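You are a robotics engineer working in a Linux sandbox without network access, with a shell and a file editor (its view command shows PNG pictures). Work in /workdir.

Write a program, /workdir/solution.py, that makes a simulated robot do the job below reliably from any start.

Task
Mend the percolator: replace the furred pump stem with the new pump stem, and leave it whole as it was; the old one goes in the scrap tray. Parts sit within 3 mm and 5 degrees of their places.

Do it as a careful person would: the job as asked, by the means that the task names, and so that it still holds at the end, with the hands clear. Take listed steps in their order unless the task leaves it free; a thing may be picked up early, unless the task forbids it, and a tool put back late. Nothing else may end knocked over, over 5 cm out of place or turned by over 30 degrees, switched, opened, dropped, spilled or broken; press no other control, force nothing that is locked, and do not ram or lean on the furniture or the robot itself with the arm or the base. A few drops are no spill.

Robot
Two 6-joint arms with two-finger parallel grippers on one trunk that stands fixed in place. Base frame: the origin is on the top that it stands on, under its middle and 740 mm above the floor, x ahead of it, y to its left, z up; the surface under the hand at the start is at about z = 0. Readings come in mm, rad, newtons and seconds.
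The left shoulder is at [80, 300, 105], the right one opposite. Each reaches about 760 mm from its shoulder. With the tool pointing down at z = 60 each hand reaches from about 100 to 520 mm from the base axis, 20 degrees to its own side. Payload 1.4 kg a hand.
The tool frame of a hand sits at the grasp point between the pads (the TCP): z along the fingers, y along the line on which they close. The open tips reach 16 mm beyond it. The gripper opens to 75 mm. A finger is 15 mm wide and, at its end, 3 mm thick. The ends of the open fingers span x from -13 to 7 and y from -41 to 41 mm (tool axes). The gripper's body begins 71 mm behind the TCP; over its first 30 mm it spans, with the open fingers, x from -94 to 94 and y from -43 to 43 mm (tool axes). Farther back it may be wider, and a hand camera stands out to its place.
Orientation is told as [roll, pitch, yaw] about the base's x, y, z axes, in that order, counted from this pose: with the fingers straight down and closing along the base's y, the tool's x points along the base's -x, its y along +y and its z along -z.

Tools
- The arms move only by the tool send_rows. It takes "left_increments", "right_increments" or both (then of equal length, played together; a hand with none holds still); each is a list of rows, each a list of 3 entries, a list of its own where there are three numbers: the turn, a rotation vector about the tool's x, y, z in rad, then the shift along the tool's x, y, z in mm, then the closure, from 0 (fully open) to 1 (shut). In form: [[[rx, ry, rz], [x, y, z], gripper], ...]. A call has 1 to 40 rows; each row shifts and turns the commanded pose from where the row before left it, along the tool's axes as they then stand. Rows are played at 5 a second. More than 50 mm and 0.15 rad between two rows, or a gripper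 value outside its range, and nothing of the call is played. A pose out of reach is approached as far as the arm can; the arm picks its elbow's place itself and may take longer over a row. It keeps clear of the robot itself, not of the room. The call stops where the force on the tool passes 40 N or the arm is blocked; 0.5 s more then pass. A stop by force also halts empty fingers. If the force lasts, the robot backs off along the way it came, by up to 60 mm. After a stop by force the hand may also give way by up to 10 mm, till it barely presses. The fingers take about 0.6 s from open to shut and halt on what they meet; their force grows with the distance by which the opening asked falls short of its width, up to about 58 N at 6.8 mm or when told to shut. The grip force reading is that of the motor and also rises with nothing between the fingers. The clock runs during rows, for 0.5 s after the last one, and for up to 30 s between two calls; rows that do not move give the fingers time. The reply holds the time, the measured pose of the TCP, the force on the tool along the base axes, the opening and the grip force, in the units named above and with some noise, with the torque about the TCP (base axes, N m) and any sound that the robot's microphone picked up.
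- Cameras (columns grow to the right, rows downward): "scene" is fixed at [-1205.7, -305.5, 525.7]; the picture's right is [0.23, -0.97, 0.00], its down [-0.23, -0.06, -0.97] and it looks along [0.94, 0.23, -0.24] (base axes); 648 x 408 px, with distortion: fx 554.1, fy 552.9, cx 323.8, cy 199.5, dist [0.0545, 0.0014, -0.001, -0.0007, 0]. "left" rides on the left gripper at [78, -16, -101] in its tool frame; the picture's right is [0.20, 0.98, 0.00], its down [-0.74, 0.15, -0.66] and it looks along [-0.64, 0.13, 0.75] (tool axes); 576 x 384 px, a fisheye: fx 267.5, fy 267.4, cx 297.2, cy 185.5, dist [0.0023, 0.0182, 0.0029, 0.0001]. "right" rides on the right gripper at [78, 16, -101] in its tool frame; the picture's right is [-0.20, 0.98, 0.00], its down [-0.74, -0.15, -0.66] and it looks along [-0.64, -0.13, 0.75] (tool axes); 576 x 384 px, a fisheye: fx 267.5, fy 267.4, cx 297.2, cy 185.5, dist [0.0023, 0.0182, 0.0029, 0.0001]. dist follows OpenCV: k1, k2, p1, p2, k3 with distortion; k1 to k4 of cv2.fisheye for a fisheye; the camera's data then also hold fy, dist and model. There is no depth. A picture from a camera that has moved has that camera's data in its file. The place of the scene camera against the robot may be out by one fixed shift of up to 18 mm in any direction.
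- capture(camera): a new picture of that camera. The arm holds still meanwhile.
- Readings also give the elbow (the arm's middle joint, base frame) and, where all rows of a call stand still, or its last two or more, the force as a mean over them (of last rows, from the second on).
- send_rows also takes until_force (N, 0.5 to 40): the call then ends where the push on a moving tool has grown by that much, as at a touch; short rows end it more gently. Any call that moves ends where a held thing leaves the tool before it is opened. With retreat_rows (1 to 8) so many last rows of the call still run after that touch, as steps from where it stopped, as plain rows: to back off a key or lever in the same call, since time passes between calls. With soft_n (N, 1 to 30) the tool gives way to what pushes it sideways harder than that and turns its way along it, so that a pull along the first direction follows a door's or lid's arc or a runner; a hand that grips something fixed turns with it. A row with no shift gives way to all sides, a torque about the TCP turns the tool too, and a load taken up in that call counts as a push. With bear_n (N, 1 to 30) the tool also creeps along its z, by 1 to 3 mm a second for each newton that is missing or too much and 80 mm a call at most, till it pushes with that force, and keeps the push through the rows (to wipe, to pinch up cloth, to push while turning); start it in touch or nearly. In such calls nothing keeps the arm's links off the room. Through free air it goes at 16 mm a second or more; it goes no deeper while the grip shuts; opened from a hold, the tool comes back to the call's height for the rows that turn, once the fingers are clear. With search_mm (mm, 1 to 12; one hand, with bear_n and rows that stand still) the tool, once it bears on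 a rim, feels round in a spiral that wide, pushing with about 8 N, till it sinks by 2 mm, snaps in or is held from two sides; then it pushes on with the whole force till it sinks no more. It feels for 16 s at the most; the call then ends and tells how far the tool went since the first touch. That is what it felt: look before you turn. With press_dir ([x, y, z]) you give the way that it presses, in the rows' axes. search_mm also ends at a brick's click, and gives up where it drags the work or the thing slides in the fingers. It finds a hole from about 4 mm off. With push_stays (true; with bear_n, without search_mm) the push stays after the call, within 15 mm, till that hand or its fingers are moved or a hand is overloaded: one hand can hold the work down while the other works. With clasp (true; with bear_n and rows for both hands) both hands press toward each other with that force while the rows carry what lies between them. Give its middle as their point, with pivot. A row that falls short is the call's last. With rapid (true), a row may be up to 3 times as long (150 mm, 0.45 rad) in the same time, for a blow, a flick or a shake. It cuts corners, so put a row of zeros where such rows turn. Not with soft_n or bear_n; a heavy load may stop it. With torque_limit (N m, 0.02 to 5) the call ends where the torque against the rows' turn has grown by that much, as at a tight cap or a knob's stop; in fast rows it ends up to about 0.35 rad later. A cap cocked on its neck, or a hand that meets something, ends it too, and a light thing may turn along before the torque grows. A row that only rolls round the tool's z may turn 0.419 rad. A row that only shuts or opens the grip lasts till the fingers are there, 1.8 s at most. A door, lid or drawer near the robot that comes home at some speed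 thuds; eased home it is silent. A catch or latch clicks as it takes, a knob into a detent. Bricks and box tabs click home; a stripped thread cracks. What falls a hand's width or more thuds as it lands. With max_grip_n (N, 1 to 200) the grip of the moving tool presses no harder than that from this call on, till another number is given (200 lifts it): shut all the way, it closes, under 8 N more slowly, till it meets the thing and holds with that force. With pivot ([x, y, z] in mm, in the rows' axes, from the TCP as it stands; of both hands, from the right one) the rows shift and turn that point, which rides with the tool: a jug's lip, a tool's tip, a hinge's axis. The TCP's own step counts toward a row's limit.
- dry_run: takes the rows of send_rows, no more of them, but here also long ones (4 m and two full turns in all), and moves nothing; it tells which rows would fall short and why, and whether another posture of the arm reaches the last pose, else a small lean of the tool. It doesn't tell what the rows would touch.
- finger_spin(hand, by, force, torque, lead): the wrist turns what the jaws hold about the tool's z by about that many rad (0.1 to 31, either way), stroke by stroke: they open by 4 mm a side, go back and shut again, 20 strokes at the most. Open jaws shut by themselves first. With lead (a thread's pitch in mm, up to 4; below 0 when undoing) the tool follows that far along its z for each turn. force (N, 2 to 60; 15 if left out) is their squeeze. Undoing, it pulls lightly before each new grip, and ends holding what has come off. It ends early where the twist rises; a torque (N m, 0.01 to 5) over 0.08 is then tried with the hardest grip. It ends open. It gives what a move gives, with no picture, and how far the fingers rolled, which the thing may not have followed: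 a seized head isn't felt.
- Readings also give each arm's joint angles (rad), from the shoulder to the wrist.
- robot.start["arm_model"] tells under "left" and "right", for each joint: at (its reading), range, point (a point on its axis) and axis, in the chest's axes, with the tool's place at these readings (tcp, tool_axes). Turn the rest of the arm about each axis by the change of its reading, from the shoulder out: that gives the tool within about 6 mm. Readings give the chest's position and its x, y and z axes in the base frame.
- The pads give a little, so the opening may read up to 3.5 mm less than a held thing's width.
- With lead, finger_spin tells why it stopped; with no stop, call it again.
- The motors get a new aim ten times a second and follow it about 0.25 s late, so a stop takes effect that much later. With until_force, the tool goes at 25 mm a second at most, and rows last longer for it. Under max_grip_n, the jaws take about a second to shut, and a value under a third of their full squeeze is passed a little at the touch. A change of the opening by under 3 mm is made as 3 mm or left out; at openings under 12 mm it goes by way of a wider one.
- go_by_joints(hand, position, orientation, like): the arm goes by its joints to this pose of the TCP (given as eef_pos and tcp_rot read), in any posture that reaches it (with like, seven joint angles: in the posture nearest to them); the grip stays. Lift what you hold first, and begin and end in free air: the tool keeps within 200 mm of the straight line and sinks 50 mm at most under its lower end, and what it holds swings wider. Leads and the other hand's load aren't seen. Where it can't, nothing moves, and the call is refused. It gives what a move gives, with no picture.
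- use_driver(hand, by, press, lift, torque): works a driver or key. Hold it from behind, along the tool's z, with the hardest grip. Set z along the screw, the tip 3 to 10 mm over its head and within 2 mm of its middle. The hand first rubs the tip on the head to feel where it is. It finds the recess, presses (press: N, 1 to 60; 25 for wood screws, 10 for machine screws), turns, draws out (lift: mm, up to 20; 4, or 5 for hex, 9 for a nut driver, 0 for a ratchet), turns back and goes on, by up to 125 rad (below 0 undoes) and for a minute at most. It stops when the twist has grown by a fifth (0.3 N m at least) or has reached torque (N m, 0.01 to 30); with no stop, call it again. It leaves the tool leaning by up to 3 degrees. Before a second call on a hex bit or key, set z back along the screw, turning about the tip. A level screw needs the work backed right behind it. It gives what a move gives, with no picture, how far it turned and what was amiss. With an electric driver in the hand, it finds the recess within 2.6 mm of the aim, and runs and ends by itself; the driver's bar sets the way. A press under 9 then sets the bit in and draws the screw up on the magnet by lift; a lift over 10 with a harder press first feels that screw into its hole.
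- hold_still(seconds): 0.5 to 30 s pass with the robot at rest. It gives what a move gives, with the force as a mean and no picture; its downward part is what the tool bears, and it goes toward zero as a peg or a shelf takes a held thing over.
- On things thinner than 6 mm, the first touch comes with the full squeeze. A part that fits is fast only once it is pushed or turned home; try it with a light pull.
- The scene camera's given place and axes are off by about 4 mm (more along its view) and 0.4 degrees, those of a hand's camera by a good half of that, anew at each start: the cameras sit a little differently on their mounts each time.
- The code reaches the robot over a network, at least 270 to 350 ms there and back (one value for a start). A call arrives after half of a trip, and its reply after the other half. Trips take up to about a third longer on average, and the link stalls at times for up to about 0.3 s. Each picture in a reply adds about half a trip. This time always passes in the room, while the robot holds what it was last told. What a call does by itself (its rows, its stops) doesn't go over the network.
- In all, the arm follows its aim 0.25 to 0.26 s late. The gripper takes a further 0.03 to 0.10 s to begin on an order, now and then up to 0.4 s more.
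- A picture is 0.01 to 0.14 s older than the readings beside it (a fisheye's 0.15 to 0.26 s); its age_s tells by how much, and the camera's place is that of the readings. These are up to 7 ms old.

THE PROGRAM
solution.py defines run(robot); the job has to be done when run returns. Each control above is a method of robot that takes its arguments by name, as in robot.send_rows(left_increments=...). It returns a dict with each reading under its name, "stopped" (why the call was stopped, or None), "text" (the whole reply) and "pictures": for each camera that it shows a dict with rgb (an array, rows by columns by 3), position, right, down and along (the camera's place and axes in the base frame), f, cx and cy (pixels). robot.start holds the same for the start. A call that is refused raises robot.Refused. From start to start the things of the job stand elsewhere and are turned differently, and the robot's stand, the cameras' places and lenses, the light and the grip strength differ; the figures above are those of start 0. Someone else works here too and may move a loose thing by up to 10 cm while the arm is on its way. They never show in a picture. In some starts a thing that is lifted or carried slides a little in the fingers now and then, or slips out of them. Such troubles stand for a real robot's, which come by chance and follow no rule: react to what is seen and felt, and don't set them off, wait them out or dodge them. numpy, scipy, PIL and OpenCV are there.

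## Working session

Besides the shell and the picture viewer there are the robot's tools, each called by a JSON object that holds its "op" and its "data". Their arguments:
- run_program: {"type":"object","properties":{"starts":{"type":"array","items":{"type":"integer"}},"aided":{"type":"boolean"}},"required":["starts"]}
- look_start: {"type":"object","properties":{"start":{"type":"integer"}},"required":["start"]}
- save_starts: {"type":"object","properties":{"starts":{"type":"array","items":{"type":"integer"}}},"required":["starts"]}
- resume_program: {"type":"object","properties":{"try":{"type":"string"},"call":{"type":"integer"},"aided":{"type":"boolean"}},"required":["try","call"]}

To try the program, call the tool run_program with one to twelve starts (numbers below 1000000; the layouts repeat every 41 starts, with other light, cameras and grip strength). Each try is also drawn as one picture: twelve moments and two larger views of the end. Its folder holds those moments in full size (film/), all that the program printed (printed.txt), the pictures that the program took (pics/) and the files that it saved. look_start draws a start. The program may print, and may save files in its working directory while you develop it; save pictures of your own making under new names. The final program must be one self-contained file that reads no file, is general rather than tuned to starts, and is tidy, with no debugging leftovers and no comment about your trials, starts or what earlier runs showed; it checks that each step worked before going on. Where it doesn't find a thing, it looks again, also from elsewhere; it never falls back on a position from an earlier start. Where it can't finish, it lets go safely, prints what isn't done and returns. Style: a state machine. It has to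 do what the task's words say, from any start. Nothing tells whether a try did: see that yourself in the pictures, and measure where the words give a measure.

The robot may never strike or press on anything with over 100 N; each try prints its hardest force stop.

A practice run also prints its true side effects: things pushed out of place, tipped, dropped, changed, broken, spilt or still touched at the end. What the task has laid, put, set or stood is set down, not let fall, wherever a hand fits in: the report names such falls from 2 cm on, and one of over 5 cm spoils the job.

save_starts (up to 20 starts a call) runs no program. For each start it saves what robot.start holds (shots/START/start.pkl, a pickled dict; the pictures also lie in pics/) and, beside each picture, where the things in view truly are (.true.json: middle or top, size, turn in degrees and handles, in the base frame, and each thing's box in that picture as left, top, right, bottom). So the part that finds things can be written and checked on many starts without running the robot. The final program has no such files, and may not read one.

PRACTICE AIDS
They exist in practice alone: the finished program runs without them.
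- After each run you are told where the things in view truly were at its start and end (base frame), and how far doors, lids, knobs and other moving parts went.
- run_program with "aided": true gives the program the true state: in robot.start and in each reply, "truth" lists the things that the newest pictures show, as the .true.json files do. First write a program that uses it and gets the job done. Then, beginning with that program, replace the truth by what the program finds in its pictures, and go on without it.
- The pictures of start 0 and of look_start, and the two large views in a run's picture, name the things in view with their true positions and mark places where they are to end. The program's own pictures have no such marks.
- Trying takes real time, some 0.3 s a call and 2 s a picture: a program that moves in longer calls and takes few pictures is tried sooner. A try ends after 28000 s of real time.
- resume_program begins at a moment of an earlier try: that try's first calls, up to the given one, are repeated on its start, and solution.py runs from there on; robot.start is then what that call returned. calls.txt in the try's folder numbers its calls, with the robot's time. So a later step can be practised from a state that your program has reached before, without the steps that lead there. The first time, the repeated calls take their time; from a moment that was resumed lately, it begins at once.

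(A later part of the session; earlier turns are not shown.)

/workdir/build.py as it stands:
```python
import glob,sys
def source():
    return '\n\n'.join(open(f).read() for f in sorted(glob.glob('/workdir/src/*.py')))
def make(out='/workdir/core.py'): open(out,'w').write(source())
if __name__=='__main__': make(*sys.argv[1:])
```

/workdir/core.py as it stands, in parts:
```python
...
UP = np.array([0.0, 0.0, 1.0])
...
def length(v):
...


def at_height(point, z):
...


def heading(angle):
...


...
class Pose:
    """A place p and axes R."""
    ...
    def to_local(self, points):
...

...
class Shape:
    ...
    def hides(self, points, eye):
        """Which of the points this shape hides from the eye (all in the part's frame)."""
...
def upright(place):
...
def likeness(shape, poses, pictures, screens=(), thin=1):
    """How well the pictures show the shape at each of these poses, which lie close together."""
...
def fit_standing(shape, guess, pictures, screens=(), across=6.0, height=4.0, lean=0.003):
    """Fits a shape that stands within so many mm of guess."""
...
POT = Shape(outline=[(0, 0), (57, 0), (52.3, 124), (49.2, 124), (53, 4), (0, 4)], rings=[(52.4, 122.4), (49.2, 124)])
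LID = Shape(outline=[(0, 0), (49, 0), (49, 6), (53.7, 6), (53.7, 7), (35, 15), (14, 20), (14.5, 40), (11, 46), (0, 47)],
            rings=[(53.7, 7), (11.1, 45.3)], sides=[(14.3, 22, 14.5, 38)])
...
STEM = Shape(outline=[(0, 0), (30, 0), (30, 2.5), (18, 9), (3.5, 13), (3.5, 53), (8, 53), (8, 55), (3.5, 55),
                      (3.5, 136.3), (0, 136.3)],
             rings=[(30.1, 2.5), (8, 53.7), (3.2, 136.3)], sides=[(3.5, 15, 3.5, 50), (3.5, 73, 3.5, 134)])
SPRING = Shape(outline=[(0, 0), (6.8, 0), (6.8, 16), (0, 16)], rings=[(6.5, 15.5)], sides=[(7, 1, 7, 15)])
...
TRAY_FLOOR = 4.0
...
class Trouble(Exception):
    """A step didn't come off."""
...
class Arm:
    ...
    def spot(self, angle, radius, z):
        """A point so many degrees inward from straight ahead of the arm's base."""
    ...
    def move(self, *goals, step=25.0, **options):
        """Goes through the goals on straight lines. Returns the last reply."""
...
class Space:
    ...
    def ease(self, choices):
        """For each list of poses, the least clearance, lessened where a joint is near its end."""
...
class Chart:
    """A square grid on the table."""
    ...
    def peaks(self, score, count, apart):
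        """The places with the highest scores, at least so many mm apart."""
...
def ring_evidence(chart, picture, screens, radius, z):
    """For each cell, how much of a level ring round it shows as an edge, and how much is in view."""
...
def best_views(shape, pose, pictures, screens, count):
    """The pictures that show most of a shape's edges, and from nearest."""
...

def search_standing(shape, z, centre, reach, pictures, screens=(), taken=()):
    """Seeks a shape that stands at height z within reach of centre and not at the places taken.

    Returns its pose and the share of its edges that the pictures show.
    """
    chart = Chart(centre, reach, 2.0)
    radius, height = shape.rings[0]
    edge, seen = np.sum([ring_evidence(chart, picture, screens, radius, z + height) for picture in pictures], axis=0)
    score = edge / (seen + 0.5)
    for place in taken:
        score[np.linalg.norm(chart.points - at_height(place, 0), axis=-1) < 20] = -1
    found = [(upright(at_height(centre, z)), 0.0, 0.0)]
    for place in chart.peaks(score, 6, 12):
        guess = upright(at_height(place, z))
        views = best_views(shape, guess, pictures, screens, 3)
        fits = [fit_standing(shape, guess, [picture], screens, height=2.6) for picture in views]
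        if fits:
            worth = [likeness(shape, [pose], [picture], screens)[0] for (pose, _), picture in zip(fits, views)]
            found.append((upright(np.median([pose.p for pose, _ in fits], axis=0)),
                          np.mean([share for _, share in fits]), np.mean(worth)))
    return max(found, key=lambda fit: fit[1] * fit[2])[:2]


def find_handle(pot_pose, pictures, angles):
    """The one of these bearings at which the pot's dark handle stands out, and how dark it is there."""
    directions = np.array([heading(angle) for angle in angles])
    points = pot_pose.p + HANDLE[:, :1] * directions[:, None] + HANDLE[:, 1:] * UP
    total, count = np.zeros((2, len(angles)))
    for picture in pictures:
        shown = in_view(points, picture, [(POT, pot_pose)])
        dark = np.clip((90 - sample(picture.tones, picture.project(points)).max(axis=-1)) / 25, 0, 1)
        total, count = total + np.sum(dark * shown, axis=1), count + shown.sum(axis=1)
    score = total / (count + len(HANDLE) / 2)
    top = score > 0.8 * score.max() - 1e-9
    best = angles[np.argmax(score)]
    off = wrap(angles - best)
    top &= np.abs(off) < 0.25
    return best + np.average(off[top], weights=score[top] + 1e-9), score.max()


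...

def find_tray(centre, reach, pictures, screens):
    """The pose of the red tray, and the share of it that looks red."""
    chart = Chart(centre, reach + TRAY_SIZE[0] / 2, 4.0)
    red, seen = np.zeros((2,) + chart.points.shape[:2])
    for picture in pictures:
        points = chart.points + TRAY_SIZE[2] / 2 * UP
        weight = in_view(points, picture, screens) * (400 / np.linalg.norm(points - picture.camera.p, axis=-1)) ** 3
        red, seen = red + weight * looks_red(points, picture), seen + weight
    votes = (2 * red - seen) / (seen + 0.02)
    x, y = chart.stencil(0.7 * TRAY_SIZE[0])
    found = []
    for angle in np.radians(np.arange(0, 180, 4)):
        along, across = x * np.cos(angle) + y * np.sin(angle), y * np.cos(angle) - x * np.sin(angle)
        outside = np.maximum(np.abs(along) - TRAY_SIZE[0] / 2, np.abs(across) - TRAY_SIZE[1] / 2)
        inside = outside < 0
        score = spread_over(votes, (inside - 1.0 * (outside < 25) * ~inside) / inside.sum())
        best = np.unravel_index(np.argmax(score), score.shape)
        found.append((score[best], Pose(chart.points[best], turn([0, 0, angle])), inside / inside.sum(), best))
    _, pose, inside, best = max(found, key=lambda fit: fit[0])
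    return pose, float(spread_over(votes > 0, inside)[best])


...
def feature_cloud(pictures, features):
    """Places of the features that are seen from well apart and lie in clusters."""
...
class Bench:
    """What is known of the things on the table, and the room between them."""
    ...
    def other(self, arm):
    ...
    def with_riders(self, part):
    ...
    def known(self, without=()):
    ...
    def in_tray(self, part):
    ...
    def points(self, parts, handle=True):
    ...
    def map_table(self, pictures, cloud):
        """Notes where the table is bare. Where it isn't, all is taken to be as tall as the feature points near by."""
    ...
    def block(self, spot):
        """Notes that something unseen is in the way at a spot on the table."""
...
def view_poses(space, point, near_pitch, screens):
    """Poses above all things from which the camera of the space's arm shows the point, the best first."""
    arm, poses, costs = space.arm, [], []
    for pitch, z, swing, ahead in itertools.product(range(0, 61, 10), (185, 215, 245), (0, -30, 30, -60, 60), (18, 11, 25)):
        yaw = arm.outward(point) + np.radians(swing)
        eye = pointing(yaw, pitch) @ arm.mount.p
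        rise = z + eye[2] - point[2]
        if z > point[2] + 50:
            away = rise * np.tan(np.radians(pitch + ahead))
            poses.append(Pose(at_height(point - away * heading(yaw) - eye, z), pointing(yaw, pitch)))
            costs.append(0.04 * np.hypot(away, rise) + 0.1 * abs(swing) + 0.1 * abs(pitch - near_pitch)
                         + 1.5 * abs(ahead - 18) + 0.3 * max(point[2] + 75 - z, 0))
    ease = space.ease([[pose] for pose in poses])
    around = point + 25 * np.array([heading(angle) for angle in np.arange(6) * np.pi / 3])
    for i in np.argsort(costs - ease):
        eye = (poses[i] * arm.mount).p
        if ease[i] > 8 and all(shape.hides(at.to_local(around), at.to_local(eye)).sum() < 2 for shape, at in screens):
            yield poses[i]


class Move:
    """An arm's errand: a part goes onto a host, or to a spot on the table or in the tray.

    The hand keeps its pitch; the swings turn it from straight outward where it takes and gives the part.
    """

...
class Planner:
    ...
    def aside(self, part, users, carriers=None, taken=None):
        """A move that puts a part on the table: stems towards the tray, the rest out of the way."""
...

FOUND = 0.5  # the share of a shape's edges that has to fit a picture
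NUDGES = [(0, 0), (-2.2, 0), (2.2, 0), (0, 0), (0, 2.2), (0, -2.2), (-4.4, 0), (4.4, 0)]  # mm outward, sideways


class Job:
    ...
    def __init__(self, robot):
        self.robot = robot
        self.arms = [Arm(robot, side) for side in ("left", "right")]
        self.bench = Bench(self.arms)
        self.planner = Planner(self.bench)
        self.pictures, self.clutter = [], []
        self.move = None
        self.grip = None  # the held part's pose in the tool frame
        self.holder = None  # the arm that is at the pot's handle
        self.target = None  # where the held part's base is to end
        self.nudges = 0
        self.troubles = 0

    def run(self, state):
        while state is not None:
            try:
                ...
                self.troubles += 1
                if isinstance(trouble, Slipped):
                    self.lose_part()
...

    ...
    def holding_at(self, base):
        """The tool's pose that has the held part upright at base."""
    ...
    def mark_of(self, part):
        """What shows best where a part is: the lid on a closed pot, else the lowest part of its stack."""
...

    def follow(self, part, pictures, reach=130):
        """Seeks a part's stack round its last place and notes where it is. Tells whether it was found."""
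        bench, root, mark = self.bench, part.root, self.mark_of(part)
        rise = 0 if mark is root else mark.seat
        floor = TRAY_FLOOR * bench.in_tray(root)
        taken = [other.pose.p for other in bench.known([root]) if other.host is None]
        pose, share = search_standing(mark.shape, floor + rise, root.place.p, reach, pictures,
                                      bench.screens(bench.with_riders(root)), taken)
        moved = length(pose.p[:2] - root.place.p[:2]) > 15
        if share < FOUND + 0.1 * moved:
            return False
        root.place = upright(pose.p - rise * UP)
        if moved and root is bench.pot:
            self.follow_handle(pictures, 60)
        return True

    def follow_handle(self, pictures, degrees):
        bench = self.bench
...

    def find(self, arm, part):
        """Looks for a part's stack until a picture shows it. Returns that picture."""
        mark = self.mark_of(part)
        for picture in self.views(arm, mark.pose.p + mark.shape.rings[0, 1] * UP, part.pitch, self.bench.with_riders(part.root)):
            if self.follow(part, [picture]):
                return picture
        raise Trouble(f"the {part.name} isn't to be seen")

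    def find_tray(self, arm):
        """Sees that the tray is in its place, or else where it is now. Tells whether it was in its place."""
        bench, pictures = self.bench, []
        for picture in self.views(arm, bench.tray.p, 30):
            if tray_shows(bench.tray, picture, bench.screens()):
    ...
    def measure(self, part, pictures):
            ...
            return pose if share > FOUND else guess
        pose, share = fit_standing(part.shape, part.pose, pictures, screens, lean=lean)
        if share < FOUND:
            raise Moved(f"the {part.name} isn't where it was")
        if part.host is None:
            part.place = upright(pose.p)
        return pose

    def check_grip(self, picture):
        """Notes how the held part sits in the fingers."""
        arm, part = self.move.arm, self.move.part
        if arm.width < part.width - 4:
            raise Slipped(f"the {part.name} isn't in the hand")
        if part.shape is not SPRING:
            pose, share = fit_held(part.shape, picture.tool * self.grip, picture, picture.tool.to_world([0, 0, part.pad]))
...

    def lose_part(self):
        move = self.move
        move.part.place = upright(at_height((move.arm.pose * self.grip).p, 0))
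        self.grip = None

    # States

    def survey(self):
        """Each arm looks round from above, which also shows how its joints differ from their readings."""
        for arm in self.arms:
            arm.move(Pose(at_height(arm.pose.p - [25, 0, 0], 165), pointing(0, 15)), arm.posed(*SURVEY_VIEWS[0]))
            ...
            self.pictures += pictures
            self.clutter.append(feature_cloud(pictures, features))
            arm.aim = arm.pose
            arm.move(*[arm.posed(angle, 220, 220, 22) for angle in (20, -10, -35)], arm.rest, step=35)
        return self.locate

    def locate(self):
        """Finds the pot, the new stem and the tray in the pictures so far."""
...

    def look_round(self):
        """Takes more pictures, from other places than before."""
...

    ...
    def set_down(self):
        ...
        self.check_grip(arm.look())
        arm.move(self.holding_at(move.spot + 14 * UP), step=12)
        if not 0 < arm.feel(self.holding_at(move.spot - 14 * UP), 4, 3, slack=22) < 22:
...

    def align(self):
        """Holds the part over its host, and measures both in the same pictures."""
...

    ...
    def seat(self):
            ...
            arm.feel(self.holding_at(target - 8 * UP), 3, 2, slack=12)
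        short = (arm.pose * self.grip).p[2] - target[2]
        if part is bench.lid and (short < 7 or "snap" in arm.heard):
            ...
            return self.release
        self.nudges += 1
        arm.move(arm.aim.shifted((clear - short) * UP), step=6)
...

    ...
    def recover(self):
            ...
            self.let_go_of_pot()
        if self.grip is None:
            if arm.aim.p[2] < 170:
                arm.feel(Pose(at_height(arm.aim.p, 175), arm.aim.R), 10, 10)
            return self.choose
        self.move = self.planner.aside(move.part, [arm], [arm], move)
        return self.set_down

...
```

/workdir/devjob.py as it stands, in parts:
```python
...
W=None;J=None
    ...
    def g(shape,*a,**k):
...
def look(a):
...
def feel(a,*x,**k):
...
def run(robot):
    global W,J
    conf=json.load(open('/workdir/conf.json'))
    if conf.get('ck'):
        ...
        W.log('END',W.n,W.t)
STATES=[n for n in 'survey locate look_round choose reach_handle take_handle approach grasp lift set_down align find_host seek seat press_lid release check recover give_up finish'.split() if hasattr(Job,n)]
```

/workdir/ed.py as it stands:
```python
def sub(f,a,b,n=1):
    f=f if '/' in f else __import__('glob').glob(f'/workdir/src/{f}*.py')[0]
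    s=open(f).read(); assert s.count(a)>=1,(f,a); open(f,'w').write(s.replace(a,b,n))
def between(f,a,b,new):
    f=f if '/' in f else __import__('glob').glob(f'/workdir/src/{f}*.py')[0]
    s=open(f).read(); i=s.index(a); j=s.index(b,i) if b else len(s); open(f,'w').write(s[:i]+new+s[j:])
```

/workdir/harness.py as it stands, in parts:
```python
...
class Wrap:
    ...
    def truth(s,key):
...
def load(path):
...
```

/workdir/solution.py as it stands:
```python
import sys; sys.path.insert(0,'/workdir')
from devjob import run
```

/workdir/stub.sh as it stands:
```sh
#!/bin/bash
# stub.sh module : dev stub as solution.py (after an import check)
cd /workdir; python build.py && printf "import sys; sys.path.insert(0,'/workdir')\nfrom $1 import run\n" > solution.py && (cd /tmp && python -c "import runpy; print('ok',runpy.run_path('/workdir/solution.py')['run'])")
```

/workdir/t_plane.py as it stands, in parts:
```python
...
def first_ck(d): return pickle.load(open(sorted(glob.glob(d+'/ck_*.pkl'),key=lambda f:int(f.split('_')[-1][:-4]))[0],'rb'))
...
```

```bash
cd /workdir && python - <<'EOF'
from ed import *
between('45','def search_standing','def find_handle','''def search_standing(shape, heights, centre, reach, pictures, screens=(), taken=()):
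    """Seeks a shape that stands at one of the heights within reach of centre, clear of the (shape, pose) taken.

    Returns its pose, the share of its edges that the pictures show, and a worth by which finds compare.
    """
    def free(points):
        gaps = [np.linalg.norm(points[..., :2] - pose.p[:2], axis=-1) - other.radius for other, pose in taken]
        return np.min([np.inf + points[..., 0], *gaps], axis=0) > shape.radius - 15

    chart = Chart(centre, reach, 2.0)
    radius, height = shape.rings[0]
    found = [(upright(at_height(centre, heights[0])), 0.0, 0.0)]
    for z in heights:
        edge, seen = np.sum([ring_evidence(chart, picture, screens, radius, z + height) for picture in pictures], axis=0)
        for place in [centre, *chart.peaks(np.where(free(chart.points), edge / (seen + 0.5), -1), 6, 12)]:
            guess = upright(at_height(place, z))
            views = best_views(shape, guess, pictures, screens, 3)
            fits = [fit_standing(shape, guess, [picture], screens, height=2.6) for picture in views]
            if fits and free(fits[0][0].p):
                share = np.mean([share for _, share in fits])
                worth = np.mean([likeness(shape, [pose], [picture], screens)[0] for (pose, _), picture in zip(fits, views)])
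                found.append((upright(np.median([pose.p for pose, _ in fits], axis=0)), share, share * worth))
    return max(found, key=lambda fit: fit[2])


def sighting_error(shape, pose, pictures, screens):
    """How far from pose the pictures show a shape, or None where they don't show it well."""
    views = [picture for picture in best_views(shape, pose, pictures, screens, 5) if length(picture.camera.p - pose.p) < 450]
    fits = [fit_standing(shape, pose, [picture], screens, across=13, height=12) for picture in views]
    errors = [fit.p - pose.p for fit, share in fits if share > 0.62]
    return np.median(errors, axis=0) if errors else None


''')
sub('60',"FOUND = 0.5  # the share of a shape's edges that has to fit a picture\n","FOUND = 0.5  # the share of a shape's edges that has to fit a picture\nWORK_AREA = (np.array([230.0, 0.0, 0.0]), 420.0)  # middle and reach\n")
sub('60',"self.pictures, self.clutter = [], []","self.pictures, self.clutter = [], {}")
between('60','    def follow(self, part','    def follow_handle','''    def follow(self, part, pictures, reach=130):
        """Seeks a part's stack round its last place and notes where it is. Tells whether it was found."""
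        bench, root, mark = self.bench, part.root, self.mark_of(part)
        rise = 0 if mark is root else mark.seat
        floor = TRAY_FLOOR * bench.in_tray(root)
        taken = [(other.shape, other.pose) for other in bench.known([root]) if other.host is None and other.pose.p[2] < 15]
        pose, share, _ = search_standing(mark.shape, [floor + rise], root.place.p, reach, pictures,
                                         bench.screens(bench.with_riders(root)), taken)
        moved = length(pose.p[:2] - root.place.p[:2]) > 15
        if share < FOUND + 0.1 * moved:
            return False
        root.place = upright(pose.p - rise * UP)
        if moved and root is bench.pot:
            self.follow_handle(pictures, 60)
        return True

''')
between('60','    def find(self, arm, part)','    def find_tray','''    def find(self, arm, part):
        """Looks for a part's stack until a picture shows it. Returns that picture."""
        mark, pictures = self.mark_of(part), []
        for picture in self.views(arm, mark.pose.p + mark.shape.rings[0, 1] * UP, part.pitch, self.bench.with_riders(part.root)):
            if self.follow(part, [picture]):
                return picture
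            pictures.append(picture)
        if pictures and self.follow(part, pictures, 300):
            return best_views(mark.shape, mark.pose, pictures, (), 1)[0]
        raise Trouble(f"the {part.name} isn't to be seen")

''')
sub('60','''        pose, share = fit_standing(part.shape, part.pose, pictures, screens, lean=lean)
        if share < FOUND:
            raise Moved''','''        pose, share = fit_standing(part.shape, part.pose, pictures, screens, lean=lean)
        if share < FOUND + 0.1 and self.follow(part, pictures, 16):
            pose, share = fit_standing(part.shape, part.pose, pictures, screens, lean=lean)
        if share < FOUND:
            raise Moved''')
sub('60',"self.clutter.append(feature_cloud(pictures, features))","self.clutter[arm] = feature_cloud(pictures, features) - arm.chain.shift")
between('60',"""        return self.locate

    def locate(self):""",'    def look_round','''        return self.level

    def level(self):
        """Lets the arms agree with each other, and with the heights at which the lid and the new stem stand."""
        own = [[picture for picture in self.pictures if picture.arm is arm] for arm in self.arms]
        errors, screens = [], []
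        for shape, z in ((LID, self.bench.lid.seat), (STEM, 0)):
            pose, share, _ = max((search_standing(shape, [z, z - 8, z + 8], *WORK_AREA, pictures, screens, screens)
                                  for pictures in own), key=lambda find: find[2])
            if share > FOUND:
                errors.append([sighting_error(shape, upright(at_height(pose.p, z)), pictures, screens) for pictures in own])
                screens = [(POT, upright(at_height(pose.p, 0)))]
        apart = [left - right for left, right in errors if left is not None and right is not None]
        for i, arm in enumerate(self.arms):
            heights = [pair[i][2] for pair in errors if pair[i] is not None]
            arm.chain.shift = arm.chain.shift + at_height((i - 0.5) * np.mean(apart or [np.zeros(3)], axis=0),
                                                          -np.mean(heights or [0]))
            arm.aim = arm.pose
            for picture in own[i]:
                arm.locate(picture)
        return self.locate

    def locate(self):
        """Finds the pot, the new stem and the tray in the pictures so far."""
        bench, pictures = self.bench, self.pictures
        pose, share, _ = search_standing(LID, [bench.lid.seat], *WORK_AREA, pictures)
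        if share < FOUND:
            return self.look_round
        bench.pot.place = upright(at_height(pose.p, 0))
        bench.handle_bearing, dark = find_handle(bench.pot.place, pictures, np.radians(np.arange(0, 360, 2)))
        screens = bench.screens([bench.new])
        pose, share, _ = search_standing(STEM, [0], *WORK_AREA, pictures, screens, [(POT, bench.pot.place)])
        tray, red = find_tray(*WORK_AREA, pictures, screens)
        if share < FOUND or dark < 0.4 or red < 0.7:
            return self.look_round
        bench.new.place, bench.tray = upright(at_height(pose.p, 0)), tray
        bench.map_table(pictures, np.concatenate([cloud + arm.chain.shift for arm, cloud in self.clutter.items()]))
        return self.choose

''')
sub('60',"""arm.rest, step=35)
        return self.locate

    def choose""","""arm.rest, step=35)
        return self.level

    def choose""")
between('60',"        arm.move(self.holding_at(move.spot + 14 * UP), step=12)","    def align",'''        arm.move(self.holding_at(move.spot + 16 * UP), step=12)
        short = arm.feel(self.holding_at(move.spot - 22 * UP), 4, 3, slack=30)
        if short >= 30:
            self.check_grip(arm.look())
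        if not short or (arm.pose * self.grip).p[2] > move.spot[2] + 10:
            bench.block(move.spot)
            raise Trouble(f"the {move.part.name} didn't meet the table")
        return self.release

''')
between('60',"        short = (arm.pose * self.grip).p[2] - target[2]","        self.nudges += 1",'''        if 5.5 <= (arm.pose * self.grip).p[2] - target[2] < 22:
            self.check_grip(arm.look())
        short = (arm.pose * self.grip).p[2] - target[2]
        if part is bench.lid and (short < 7 or "snap" in arm.heard):
            return self.press_lid
        if -6.5 < short < (SPRING.height if part is bench.spring else 5.5):
            return self.release
''')
between('60',"        if self.grip is None:\n            if arm.aim.p[2] < 170","        self.move = self.planner.aside(move.part, [arm], [arm], move)",'''        if arm.aim.p[2] < 170:
            arm.feel(Pose(at_height(arm.aim.p, 175), arm.aim.R), 10, 10)
        if self.grip is None:
            return self.choose
''')
between('50',"    around = point + 25","",'''    around = point + 25 * np.array([heading(angle) for angle in np.arange(6) * np.pi / 3])
    screened = []
    for i in np.argsort(costs - ease):
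        eye = (poses[i] * arm.mount).p
        if ease[i] > 8:
            hidden = max([shape.hides(at.to_local(around), at.to_local(eye)).sum() for shape, at in screens], default=0)
            if hidden < 2:
                yield poses[i]
            else:
                screened.append((hidden, len(screened), poses[i]))
    yield from (pose for _, _, pose in sorted(screened))
''')
sub('devjob.py'.join(['/workdir/','']),"'survey locate","'survey level locate")
EOF
python build.py; cat > t_level.py <<'EOF'
from t_plane import *
import time
def pics(d,J):
    P=[]
    for a in J.arms:
        for i in range(10):
            p=load(f'{d}/p/s{a.side[0]}{i}.pkl'); p.arm=a; P.append(p)
    return P
_s=core.search_standing
def spy(shape,h,*a,**k):
    r=_s(shape,h,*a,**k); g=lid if shape is LID else stem
    O.append(f"{'L' if shape is LID else 'S'}{r[0].p-g.p} {r[1]:.2f} {r[2]:.2f}"); return r
core.search_standing=spy
for d in sys.argv[1:]:
    W,(J,st)=first_ck(d); O=[]
    t=W.truth('percolator lid'); lid=upright(np.array([*t['centre'][:2],119.]))
    t=W.truth('new pump'); stem=upright(np.array([*t['centre'][:2],0.]))
    J.pictures=pics(d,J); J.clutter={a:c-a.chain.shift for a,c in zip(J.arms,J.clutter)}
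    J.bench=Bench(J.arms)
    s0=[a.chain.shift for a in J.arms]; t0=time.time()
    J.level(); t1=time.time(); r=J.locate()
    print(d[5:],r.__name__,*[a.chain.shift-s for a,s in zip(J.arms,s0)],'%.0fs'%(t1-t0)); print('    ',*O)
EOF
(python t_level.py runs/026_start* > /tmp/a.txt 2>&1 &  python t_level.py runs/025_start{1,4,5,11,14,16} > /tmp/b.txt 2>&1; wait); cat /tmp/a.txt /tmp/b.txt | cut -c1-220
```

```text
026_start15 choose [-6.1 -1.8 12.8] [6.1 1.8 1.4] 24s
     L[  9.7   4.3 -12. ] 0.84 0.45 L[ 3.   1.1 -2.6] 0.75 0.35 S[ 14.2   4.4 -12.3] 0.80 0.46 S[-0.2 -0.5 -1.9] 0.83 0.44 L[3.7 2.2 0.2] 0.84 0.45 S[ 7.8  0.3 -0.7] 0.83 0.47
026_start18 choose [-0.1 -0.3  1.2] [0.1 0.3 3.4] 22s
     L[-2.6  1.1  0.5] 0.84 0.46 L[-1.5 -1.1 -4. ] 0.76 0.38 S[-3.3 -3.4 -1.6] 0.90 0.53 S[ 0.2 -0.7 -5.5] 0.85 0.47 L[-1.3  0.4  1.2] 0.84 0.46 S[-0.3 -1.9 -0.5] 0.89 0.51
026_start19 choose [-1.5  1.   4.2] [ 1.5 -1.  -0.6] 24s
     L[ 1.   0.  -3.5] 0.77 0.38 L[-3.5 -4.2  0. ] 0.65 0.26 S[ 566.8 -426.9    1.4] 0.38 0.10 S[-4.3  2.5  0.5] 0.80 0.40 L[-1.2  1.1  1.4] 0.77 0.38 S[-2.2  0.7  0. ] 0.81 0.43
026_start20 choose [0.  2.  5.7] [-0.  -2.   1.5] 21s
     L[ 1.1  0.6 -6.2] 0.75 0.37 L[ 2.1  9.5 -4.9] 0.64 0.29 S[-1.7 -0.9 -5.6] 0.87 0.50 S[-0.1  5.7 -2.1] 0.87 0.49 L[ 1.   2.7 -0.3] 0.76 0.37 S[-1.9  1.6  0.9] 0.87 0.50
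026_start21 choose [ 3.6 -0.1  2.5] [-3.6  0.1  7. ] 19s
     L[ 0.3 -0.1 -3.3] 0.84 0.44 L[ 8.2  0.6 -5.7] 0.79 0.40 S[ 1.9 -5.6 -8.4] 0.67 0.33 S[ 6.   1.4 -8.5] 0.83 0.43 L[3.2 0.5 0.9] 0.83 0.43 S[ 2.3  1.4 -1.2] 0.83 0.43
026_start23 choose [ 1.4 -0.2 -2.9] [-1.4  0.2  2.3] 22s
     L[-4.6  1.   1.7] 0.80 0.41 L[-0.2  4.  -4.8] 0.61 0.24 S[-7.1 -0.2  2.1] 0.82 0.45 S[-3.6 -0.  -2.2] 0.89 0.51 L[-3.3  0.9 -1. ] 0.79 0.41 S[-6.   0.3  0.8] 0.81 0.46
025_start1 choose [-1.4  3.   5.3] [ 1.4 -3.   5.4] 23s
     L[ 1.4  0.8 -4.3] 0.77 0.38 L[ -3.7 -12.8   0.9] 0.62 0.23 S[ 2.1 -4.1 -6.5] 0.84 0.51 S[ 0.4  1.3 -2.9] 0.85 0.43 L[0.6 3.6 0.7] 0.76 0.38 S[ 0.2 -0.7 -0.2] 0.87 0.51
025_start4 choose [-2.1 -1.6  5.8] [2.1 1.6 2.3] 25s
     L[-2.2  2.3 -3.5] 0.87 0.45 L[-6.4 -0.7 -2. ] 0.81 0.42 S[-2.1 -3.2 -8.3] 0.88 0.52 S[-1.9 -1.3 -5.2] 0.86 0.45 L[-4.3  0.8  2.4] 0.87 0.45 S[-3.1 -0.4 -1.4] 0.82 0.42
025_start5 choose [-1.9  1.2  6.6] [ 1.9 -1.2  4.2] 23s
     L[ 0.2  1.8 -7.1] 0.82 0.41 L[ 1.4  7.3 -7.8] 0.70 0.29 S[ 0.3  1.4 -7. ] 0.86 0.43 S[-5.8  2.1 -2.2] 0.85 0.48 L[-1.9  2.9 -0.4] 0.82 0.40 S[-1.9  2.6  0. ] 0.86 0.44
025_start11 choose [0.9 0.4 3. ] [-0.9 -0.4  6.5] 21s
     L[-0.4  0.5 -2.4] 0.86 0.46 L[ 1.7  1.3 -6.5] 0.80 0.38 S[-1.6 -3.7 -5.6] 0.86 0.49 S[ 0.3  1.  -8.5] 0.86 0.47 L[0.  1.2 1.2] 0.85 0.46 S[-1.3 -0.5 -1.2] 0.82 0.44
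025_start14 choose [-3.  -1.2  2.6] [ 3.   1.2 -2.3] 22s
     L[-1.1  1.6 -1.9] 0.75 0.35 L[-7.  -2.8  3.2] 0.72 0.31 S[-1.  -3.1 -2.2] 0.87 0.48 S[-4.3  0.5 -1.3] 0.84 0.42 L[-3.9  0.5  1.1] 0.72 0.32 S[-1.7  1.5 -2.9] 0.83 0.42
025_start16 choose [-1.4 -0.4  3.2] [1.4 0.4 3.3] 20s
     L[ 1.2  2.8 -4.6] 0.78 0.38 L[-2.6 -5.1 -0.2] 0.71 0.31 S[-1.   0.9 -1.1] 0.87 0.49 S[ 1.1  7.  -7.4] 0.79 0.37 L[-0.1  2.3 -1.7] 0.77 0.38 S[-2.   0.8  1. ] 0.85 0.46
```

```bash
cd /workdir && python - <<'EOF'
from ed import *
between('60',"    def lose_part(self):","    # States",'''    def lose_part(self):
        """Notes where a part that slipped will have landed: back on its old host, on its new one or on the table."""
        move = self.move
        part, base = move.part, (move.arm.pose * self.grip).p
        self.grip, self.lost = None, True
        part.place = upright(at_height(base, 0))
        if part.host is None and move.host is not None and length((base - move.host.pose.p)[:2]) < 12:
            part.host, part.astray = move.host, part is self.bench.lid

''')
sub('60',"        self.holder = None  # the arm","        self.lost = False  # the part has slipped and is yet to be seen\n        self.holder = None  # the arm")
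sub('60',"                if isinstance(trouble, Slipped):","                if isinstance(trouble, Slipped) and self.grip is not None:")
sub('60',"""        if self.grip is None:
            return self.choose
""","""        if self.grip is None:
            return self.check if self.lost else self.choose
""")
sub('60',"""        arm, part = self.move.arm, self.move.part
        picture = self.find(arm, part)
""","""        arm, part = self.move.arm, self.move.part
        self.lost = False
        picture = self.find(arm, part)
""")
EOF
./stub.sh devjob; cat conf.json
```

```text
ok <function run at 0x7fe2172ad9e0>
{}
```

{"op": "run_program", "data": {"starts": [15,18,19,20,21,23,24,25,27,28,29,31], "aided": true}}

```text
start 15: the program ran to its end; ended at 1389 s after 547 calls; force stops 0; side effects: none; picture: runs/027_start15/film.png
truly, at the start (base frame, mm): percolator pot middle [292.0, 134.0, 63.0], turned -146.0 degrees; new pump stem middle [208.0, -148.0, 69.0], turned -79.0 degrees; percolator lid middle [297.0, 137.0, 143.0], turned -146.0 degrees; perc scrap top [350.0, -150.0, 4.0], turned -90.0 degrees; scrap tray middle [350.0, -150.0, 14.0], turned -90.0 degrees; coffee can middle [670.0, -350.0, 70.0], turned -100.0 degrees; percolator leaflet middle [610.0, 104.0, 133.0], turned -82.0 degrees
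truly, at the end (base frame, mm): percolator pot middle [309.0, 127.0, 63.0], turned -142.0 degrees; new pump stem middle [312.0, 131.0, 74.0], turned -51.0 degrees; spreader plate middle [316.0, 129.0, 124.0], turned -145.0 degrees; percolator lid middle [311.0, 133.0, 145.0], turned -140.0 degrees; furred pump stem middle [366.0, 281.0, 69.0], turned -115.0 degrees; perc scrap top [350.0, -150.0, 4.0], turned -90.0 degrees; scrap tray middle [350.0, -150.0, 14.0], turned -90.0 degrees
grasp: the spreader plate isn't where it was
grasp: the lid isn't where it was
grasp: the lid isn't where it was
grasp: the lid isn't where it was
grasp: the lid isn't where it was
grasp: the lid isn't where it was
grasp: the lid isn't where it was
grasp: the lid isn't where it was
grasp: the lid isn't where it was
grasp: the lid isn't where it was
grasp: the lid isn't where it was
grasp: the lid isn't where it was
Not done: the lid isn't seated on the pot; the furred stem isn't in the scrap tray

start 18: the program ran to its end; ended at 576 s after 278 calls; force stops 0; side effects: none; picture: runs/027_start18/film.png
truly, at the start (base frame, mm): percolator pot middle [312.0, 83.0, 63.0], turned -102.0 degrees; new pump stem middle [198.0, -86.0, 69.0], turned -137.0 degrees; percolator lid middle [314.0, 89.0, 143.0], turned -102.0 degrees; perc scrap top [400.0, -300.0, 4.0], turned -90.0 degrees; scrap tray middle [400.0, -300.0, 14.0], turned -90.0 degrees; percolator leaflet middle [579.0, 174.0, 133.0], turned -86.0 degrees; coffee can middle [720.0, -500.0, 70.0], turned -100.0 degrees
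truly, at the end (base frame, mm): percolator pot middle [309.0, 86.0, 63.0], turned -101.0 degrees; new pump stem middle [312.0, 92.0, 73.0], turned -110.0 degrees; basket spring middle [179.0, -25.0, 7.0], turned -106.0 degrees; spreader plate middle [311.0, 91.0, 107.0], turned -107.0 degrees; percolator lid middle [311.0, 91.0, 143.0], turned -102.0 degrees; furred pump stem middle [407.0, -303.0, 73.0], turned 135.0 degrees; perc scrap top [400.0, -300.0, 4.0], turned -90.0 degrees; scrap tray middle [400.0, -300.0, 14.0], turned -90.0 degrees
The percolator is mended.

start 19: the program ran to its end; ended at 408 s after 184 calls; force stops 0; side effects: none; picture: runs/027_start19/film.png
truly, at the start (base frame, mm): percolator pot middle [354.0, 175.0, 63.0], turned -76.0 degrees; spreader plate middle [352.0, 181.0, 122.0], turned -76.0 degrees; percolator lid middle [352.0, 181.0, 143.0], turned -76.0 degrees; furred pump stem middle [352.0, 181.0, 73.0], turned -76.0 degrees; perc scrap top [350.0, -150.0, 4.0], turned -90.0 degrees; scrap tray middle [350.0, -150.0, 14.0], turned -90.0 degrees; percolator leaflet middle [607.0, 135.0, 133.0], turned -100.0 degrees; coffee can middle [670.0, -350.0, 70.0], turned -100.0 degrees
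truly, at the end (base frame, mm): percolator pot middle [354.0, 174.0, 63.0], turned -75.0 degrees; new pump stem middle [274.0, 26.0, 69.0], turned 92.0 degrees; grounds basket middle [252.0, 630.0, 20.0], turned 6.0 degrees; spreader plate middle [401.0, 480.0, 8.0], turned -27.0 degrees; percolator lid middle [260.0, 492.0, 24.0], turned -8.0 degrees; furred pump stem middle [204.0, -58.0, 69.0], turned -119.0 degrees; perc scrap top [350.0, -150.0, 4.0], turned -90.0 degrees; scrap tray middle [350.0, -150.0, 14.0], turned -90.0 degrees
align: something slipped from the left hand
choose: there is no way to put the spring aside
choose: there is no way to put the spring aside
choose: there is no way to put the spring aside
choose: there is no way to put the spring aside
choose: there is no way to put the spring aside
choose: there is no way to put the spring aside
choose: there is no way to put the spring aside
choose: there is no way to put the spring aside
choose: there is no way to put the spring aside
choose: there is no way to put the spring aside
choose: there is no way to put the spring aside
choose: there is no way to put the spring aside
choose: there is no way to put the spring aside
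choose: there is no way to put the spring aside
Not done: the spring isn't seated on the new stem; the new stem isn't seated on the pot; the basket isn't seated on the new stem; the spreader plate isn't seated on the new stem; the lid isn't seated on the pot; the furred stem isn't in the scrap tray

start 20: the program ran to its end; ended at 606 s after 296 calls; force stops 0; side effects: none; picture: runs/027_start20/film.png
truly, at the start (base frame, mm): percolator pot middle [338.0, 160.0, 63.0], turned -113.0 degrees; new pump stem middle [154.0, 42.0, 69.0], turned -32.0 degrees; spreader plate middle [340.0, 165.0, 122.0], turned -113.0 degrees; percolator lid middle [340.0, 165.0, 143.0], turned -113.0 degrees; furred pump stem middle [340.0, 165.0, 73.0], turned -113.0 degrees; perc scrap top [350.0, -150.0, 4.0], turned -90.0 degrees; scrap tray middle [350.0, -150.0, 14.0], turned -90.0 degrees; percolator leaflet middle [605.0, 202.0, 133.0], turned -77.0 degrees; coffee can middle [670.0, -350.0, 70.0], turned -100.0 degrees
truly, at the end (base frame, mm): percolator pot middle [337.0, 160.0, 63.0], turned -113.0 degrees; percolator lid middle [340.0, 166.0, 143.0], turned -113.0 degrees; furred pump stem middle [350.0, -142.0, 73.0], turned -143.0 degrees; perc scrap top [350.0, -150.0, 4.0], turned -90.0 degrees; scrap tray middle [350.0, -150.0, 14.0], turned -90.0 degrees
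The percolator is mended.

start 21: the program ran to its end; ended at 737 s after 337 calls; force stops 0; side effects: none; picture: runs/027_start21/film.png
truly, at the start (base frame, mm): percolator pot middle [201.0, -2.0, 63.0], turned -102.0 degrees; new pump stem middle [197.0, -179.0, 69.0], turned -125.0 degrees; percolator lid middle [202.0, 4.0, 143.0], turned -102.0 degrees; perc scrap top [400.0, -300.0, 4.0], turned -90.0 degrees; scrap tray middle [400.0, -300.0, 14.0], turned -90.0 degrees; percolator leaflet middle [524.0, 64.0, 133.0], turned -105.0 degrees; coffee can middle [720.0, -500.0, 70.0], turned -100.0 degrees
truly, at the end (base frame, mm): percolator pot middle [217.0, -5.0, 63.0], turned -112.0 degrees; new pump stem middle [219.0, 1.0, 73.0], turned -98.0 degrees; spreader plate middle [220.0, 1.0, 122.0], turned -112.0 degrees; percolator lid middle [220.0, 1.0, 143.0], turned -109.0 degrees; furred pump stem middle [319.0, 156.0, 69.0], turned -76.0 degrees; perc scrap top [400.0, -300.0, 4.0], turned -90.0 degrees; percolator leaflet middle [524.0, 64.0, 133.0], turned -105.0 degrees
set_down: the right arm has no clear way
set_down: the right arm has no clear way
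set_down: the right arm has no clear way
set_down: the right arm has no clear way
set_down: the right arm has no clear way
set_down: the right arm has no clear way
set_down: the right arm has no clear way
set_down: the right arm has no clear way
set_down: the right arm has no clear way
set_down: the right arm has no clear way
set_down: the right arm has no clear way
set_down: the right arm has no clear way
set_down: the right arm has no clear way
set_down: the right arm has no clear way
set_down: the right arm has no clear way
set_down: the right arm has no clear way
set_down: the right arm has no clear way
set_down: the right arm has no clear way
Not done: the furred stem isn't in the scrap tray

start 23: the program ran to its end; ended at 621 s after 296 calls; force stops 0; side effects: none; picture: runs/027_start23/film.png
truly, at the start (base frame, mm): percolator pot middle [317.0, 107.0, 63.0], turned -66.0 degrees; new pump stem middle [139.0, 50.0, 69.0], turned 85.0 degrees; percolator lid middle [315.0, 112.0, 143.0], turned -66.0 degrees; perc scrap top [297.0, -110.0, 4.0], turned 175.0 degrees; percolator leaflet middle [584.0, 216.0, 133.0], turned -75.0 degrees; scrap tray middle [297.0, -110.0, 14.0], turned 175.0 degrees; coffee can middle [670.0, -350.0, 70.0], turned -100.0 degrees
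truly, at the end (base frame, mm): percolator pot middle [318.0, 105.0, 63.0], turned -69.0 degrees; new pump stem middle [316.0, 109.0, 73.0], turned 123.0 degrees; spreader plate middle [317.0, 109.0, 122.0], turned -59.0 degrees; percolator lid middle [316.0, 111.0, 143.0], turned -69.0 degrees; furred pump stem middle [297.0, -113.0, 73.0], turned -89.0 degrees; perc scrap top [297.0, -110.0, 4.0], turned 175.0 degrees
grasp: the fingers closed to 0 mm on the spreader plate
The percolator is mended.

start 24: the program ran to its end; ended at 687 s after 318 calls; force stops 0; side effects: none; picture: runs/027_start24/film.png
truly, at the start (base frame, mm): percolator pot middle [253.0, 118.0, 63.0], turned -124.0 degrees; new pump stem middle [246.0, -108.0, 69.0], turned 89.0 degrees; spreader plate middle [256.0, 123.0, 122.0], turned -124.0 degrees; percolator lid middle [256.0, 123.0, 143.0], turned -124.0 degrees; perc scrap top [400.0, -200.0, 4.0], turned -90.0 degrees; scrap tray middle [400.0, -200.0, 14.0], turned -90.0 degrees; percolator leaflet middle [625.0, 120.0, 133.0], turned -84.0 degrees; coffee can middle [720.0, -400.0, 70.0], turned -100.0 degrees
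truly, at the end (base frame, mm): percolator pot middle [253.0, 119.0, 63.0], turned -124.0 degrees; spreader plate middle [257.0, 124.0, 122.0], turned -116.0 degrees; percolator lid middle [256.0, 123.0, 143.0], turned -116.0 degrees; furred pump stem middle [409.0, -197.0, 73.0], turned -133.0 degrees; perc scrap top [400.0, -200.0, 4.0], turned -90.0 degrees; scrap tray middle [400.0, -200.0, 14.0], turned -90.0 degrees
align: something slipped from the left hand
The percolator is mended.

start 25: the program ran to its end; ended at 589 s after 278 calls; force stops 0; side effects: none; picture: runs/027_start25/film.png
truly, at the start (base frame, mm): percolator pot middle [342.0, 122.0, 63.0], turned -151.0 degrees; new pump stem middle [267.0, -113.0, 69.0], turned 12.0 degrees; spreader plate middle [348.0, 125.0, 122.0], turned -151.0 degrees; percolator lid middle [348.0, 125.0, 143.0], turned -151.0 degrees; perc scrap top [400.0, -200.0, 4.0], turned -90.0 degrees; scrap tray middle [400.0, -200.0, 14.0], turned -90.0 degrees; percolator leaflet middle [669.0, 133.0, 133.0], turned -96.0 degrees; coffee can middle [720.0, -400.0, 70.0], turned -100.0 degrees
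truly, at the end (base frame, mm): percolator pot middle [343.0, 122.0, 63.0], turned -151.0 degrees; new pump stem middle [350.0, 125.0, 73.0], turned 44.0 degrees; spreader plate middle [351.0, 126.0, 122.0], turned -144.0 degrees; percolator lid middle [348.0, 125.0, 143.0], turned -152.0 degrees; perc scrap top [400.0, -200.0, 4.0], turned -90.0 degrees; scrap tray middle [400.0, -200.0, 14.0], turned -90.0 degrees
set_down: something slipped from the left hand
The percolator is mended.

start 27: the program ran to its end; ended at 674 s after 320 calls; force stops 0; side effects: none; picture: runs/027_start27/film.png
truly, at the start (base frame, mm): percolator pot middle [337.0, 159.0, 63.0], turned -32.0 degrees; new pump stem middle [249.0, -129.0, 69.0], turned 171.0 degrees; spreader plate middle [332.0, 162.0, 122.0], turned -32.0 degrees; percolator lid middle [332.0, 162.0, 143.0], turned -32.0 degrees; furred pump stem middle [332.0, 162.0, 73.0], turned -32.0 degrees; perc scrap top [400.0, -200.0, 4.0], turned -90.0 degrees; scrap tray middle [400.0, -200.0, 14.0], turned -90.0 degrees; percolator leaflet middle [612.0, 183.0, 133.0], turned -79.0 degrees; coffee can middle [720.0, -400.0, 70.0], turned -100.0 degrees
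truly, at the end (base frame, mm): percolator pot middle [344.0, 181.0, 63.0], turned -45.0 degrees; new pump stem middle [341.0, 186.0, 73.0], turned -145.0 degrees; spreader plate middle [341.0, 186.0, 122.0], turned -44.0 degrees; percolator lid middle [339.0, 185.0, 143.0], turned -45.0 degrees; furred pump stem middle [403.0, -198.0, 73.0], turned -117.0 degrees; perc scrap top [400.0, -200.0, 4.0], turned -90.0 degrees; scrap tray middle [400.0, -200.0, 14.0], turned -90.0 degrees
grasp: the lid isn't where it was
The percolator is mended.

start 28: the program ran to its end; ended at 614 s after 278 calls; force stops 0; side effects: none; picture: runs/027_start28/film.png
truly, at the start (base frame, mm): percolator pot middle [286.0, 56.0, 63.0], turned -84.0 degrees; new pump stem middle [226.0, -169.0, 69.0], turned 87.0 degrees; percolator lid middle [285.0, 62.0, 143.0], turned -84.0 degrees; perc scrap top [400.0, -300.0, 4.0], turned -90.0 degrees; scrap tray middle [400.0, -300.0, 14.0], turned -90.0 degrees; percolator leaflet middle [635.0, 153.0, 133.0], turned -86.0 degrees; coffee can middle [720.0, -500.0, 70.0], turned -100.0 degrees
truly, at the end (base frame, mm): percolator pot middle [285.0, 56.0, 63.0], turned -84.0 degrees; new pump stem middle [284.0, 62.0, 73.0], turned 112.0 degrees; spreader plate middle [284.0, 62.0, 122.0], turned -69.0 degrees; percolator lid middle [284.0, 62.0, 143.0], turned -85.0 degrees; furred pump stem middle [407.0, -303.0, 73.0], turned -135.0 degrees; perc scrap top [400.0, -300.0, 4.0], turned -90.0 degrees; scrap tray middle [400.0, -300.0, 14.0], turned -90.0 degrees
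The percolator is mended.

start 29: the program ran to its end; ended at 692 s after 325 calls; force stops 0; side effects: none; picture: runs/027_start29/film.png
truly, at the start (base frame, mm): percolator pot middle [212.0, 21.0, 63.0], turned -67.0 degrees; new pump stem middle [365.0, 101.0, 69.0], turned -103.0 degrees; spreader plate middle [209.0, 27.0, 122.0], turned -67.0 degrees; percolator lid middle [209.0, 27.0, 143.0], turned -67.0 degrees; perc scrap top [400.0, -300.0, 4.0], turned -90.0 degrees; scrap tray middle [400.0, -300.0, 14.0], turned -90.0 degrees; percolator leaflet middle [632.0, -21.0, 133.0], turned -79.0 degrees; coffee can middle [720.0, -500.0, 70.0], turned -100.0 degrees
truly, at the end (base frame, mm): percolator pot middle [223.0, 20.0, 63.0], turned -72.0 degrees; new pump stem middle [222.0, 24.0, 73.0], turned -131.0 degrees; spreader plate middle [223.0, 24.0, 122.0], turned -81.0 degrees; percolator lid middle [221.0, 25.0, 143.0], turned -67.0 degrees; furred pump stem middle [405.0, -302.0, 73.0], turned -81.0 degrees; perc scrap top [400.0, -300.0, 4.0], turned -90.0 degrees; scrap tray middle [400.0, -300.0, 14.0], turned -90.0 degrees
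grasp: the fingers closed to 0 mm on the spreader plate
set_down: something slipped from the left hand
grasp: the fingers closed to 0 mm on the spreader plate
grasp: the fingers closed to 0 mm on the spreader plate
The percolator is mended.

start 31: the program ran to its end; ended at 715 s after 354 calls; force stops 0; side effects: none; picture: runs/027_start31/film.png
truly, at the start (base frame, mm): percolator pot middle [414.0, 151.0, 63.0], turned -110.0 degrees; new pump stem middle [64.0, 113.0, 69.0], turned 0.0 degrees; spreader plate middle [416.0, 157.0, 122.0], turned -110.0 degrees; percolator lid middle [416.0, 157.0, 143.0], turned -110.0 degrees; furred pump stem middle [416.0, 157.0, 73.0], turned -110.0 degrees; perc scrap top [212.0, -141.0, 4.0], turned -135.0 degrees; coffee can middle [297.0, -509.0, 70.0], turned -145.0 degrees; scrap tray middle [212.0, -141.0, 14.0], turned -135.0 degrees; percolator leaflet middle [661.0, -26.0, 133.0], turned -153.0 degrees
truly, at the end (base frame, mm): percolator pot middle [419.0, 151.0, 63.0], turned -109.0 degrees; percolator lid middle [420.0, 157.0, 143.0], turned -103.0 degrees; furred pump stem middle [211.0, -147.0, 73.0], turned -147.0 degrees; perc scrap top [212.0, -141.0, 4.0], turned -135.0 degrees; coffee can middle [297.0, -509.0, 70.0], turned -145.0 degrees; scrap tray middle [212.0, -141.0, 14.0], turned -135.0 degrees
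grasp: something slipped from the left hand
grasp: something slipped from the left hand
The percolator is mended.
```

```bash
cd /workdir; for s in 18 19; do echo "#### $s"; grep -E "^== (approach|reach_handle|recover|find_host)|!!|heard" runs/027_start$s/log.txt | cut -c1-150 | head -20; done
```

```text
#### 18
== reach_handle call 44 left lid -> [257.9 490.8   0. ] pitch 25 swings [0. 0.]
58 send l 6 {'until_force': 25} t 141.9 [306.8, 85.0, 203.8] F [-0.3, 0.2, -1.6] w 28.6 34.1 heard: pop
== approach call 70 left spreader plate -> [395.6 478.2   0. ] pitch 30 swings [0. 0.]
== approach call 88 left basket -> [334.4 319.    0. ] pitch 30 swings [0. 0.]
== approach call 106 left furred stem -> [ 99.8 -78.1   0. ] pitch 35 swings [0. 0.]
== approach call 123 left spring -> new stem pitch 35 swings [0. 0.]
== approach call 155 left new stem -> pot pitch 35 swings [0. 0.]
== approach call 178 left basket -> new stem pitch 30 swings [0. 0.]
== approach call 204 left spreader plate -> new stem pitch 30 swings [0. 0.]
== approach call 229 left lid -> pot pitch 25 swings [0. 0.]
251 send l 9 {'until_force': 22} t 522.0 [305.7, 88.3, 165.3] F [-2.9, 2.8, 9.1] w 28.8 34.2 heard: snap stopped in row 9 (left hand): TOUCH
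== approach call 256 right furred stem -> [ 406. -304.    4.] pitch 30 swings [0. 0.]
#### 19
== reach_handle call 44 left lid -> [257.8 491.    0. ] pitch 25 swings [0. 0.]
59 send l 6 {'until_force': 25} t 147.8 [351.7, 183.7, 192.9] F [0.6, -0.3, 0.2] w 28.3 32.3 heard: pop
== approach call 72 left spreader plate -> [395.5 478.4   0. ] pitch 30 swings [0. 0.]
== approach call 89 left basket -> [250.  629.1   0. ] pitch 30 swings [0. 0.]
== approach call 110 left furred stem -> [202.4 -52.3   0. ] pitch 35 swings [0. 0.]
== approach call 127 left new stem -> [272.4  28.1   0. ] pitch 30 swings [-15.   0.]
== approach call 145 left spring -> new stem pitch 35 swings [0. 0.]
176 send l 5  t 380.2 [288.5, 94.6, 178.8] F [0.0, -1.1, 0.4] w 0.0 17.1 heard: thud stopped in row 5 (left hand): the held thing left the tool; the c
!!  align Slipped('something slipped from the left hand')
== recover call 176
!!  choose Trouble('there is no way to put the spring aside')
== recover call 183
!!  choose Trouble('there is no way to put the spring aside')
== recover call 183
!!  choose Trouble('there is no way to put the spring aside')
== recover call 183
!!  choose Trouble('there is no way to put the spring aside')
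== recover call 183
!!  choose Trouble('there is no way to put the spring aside')
== recover call 183
```

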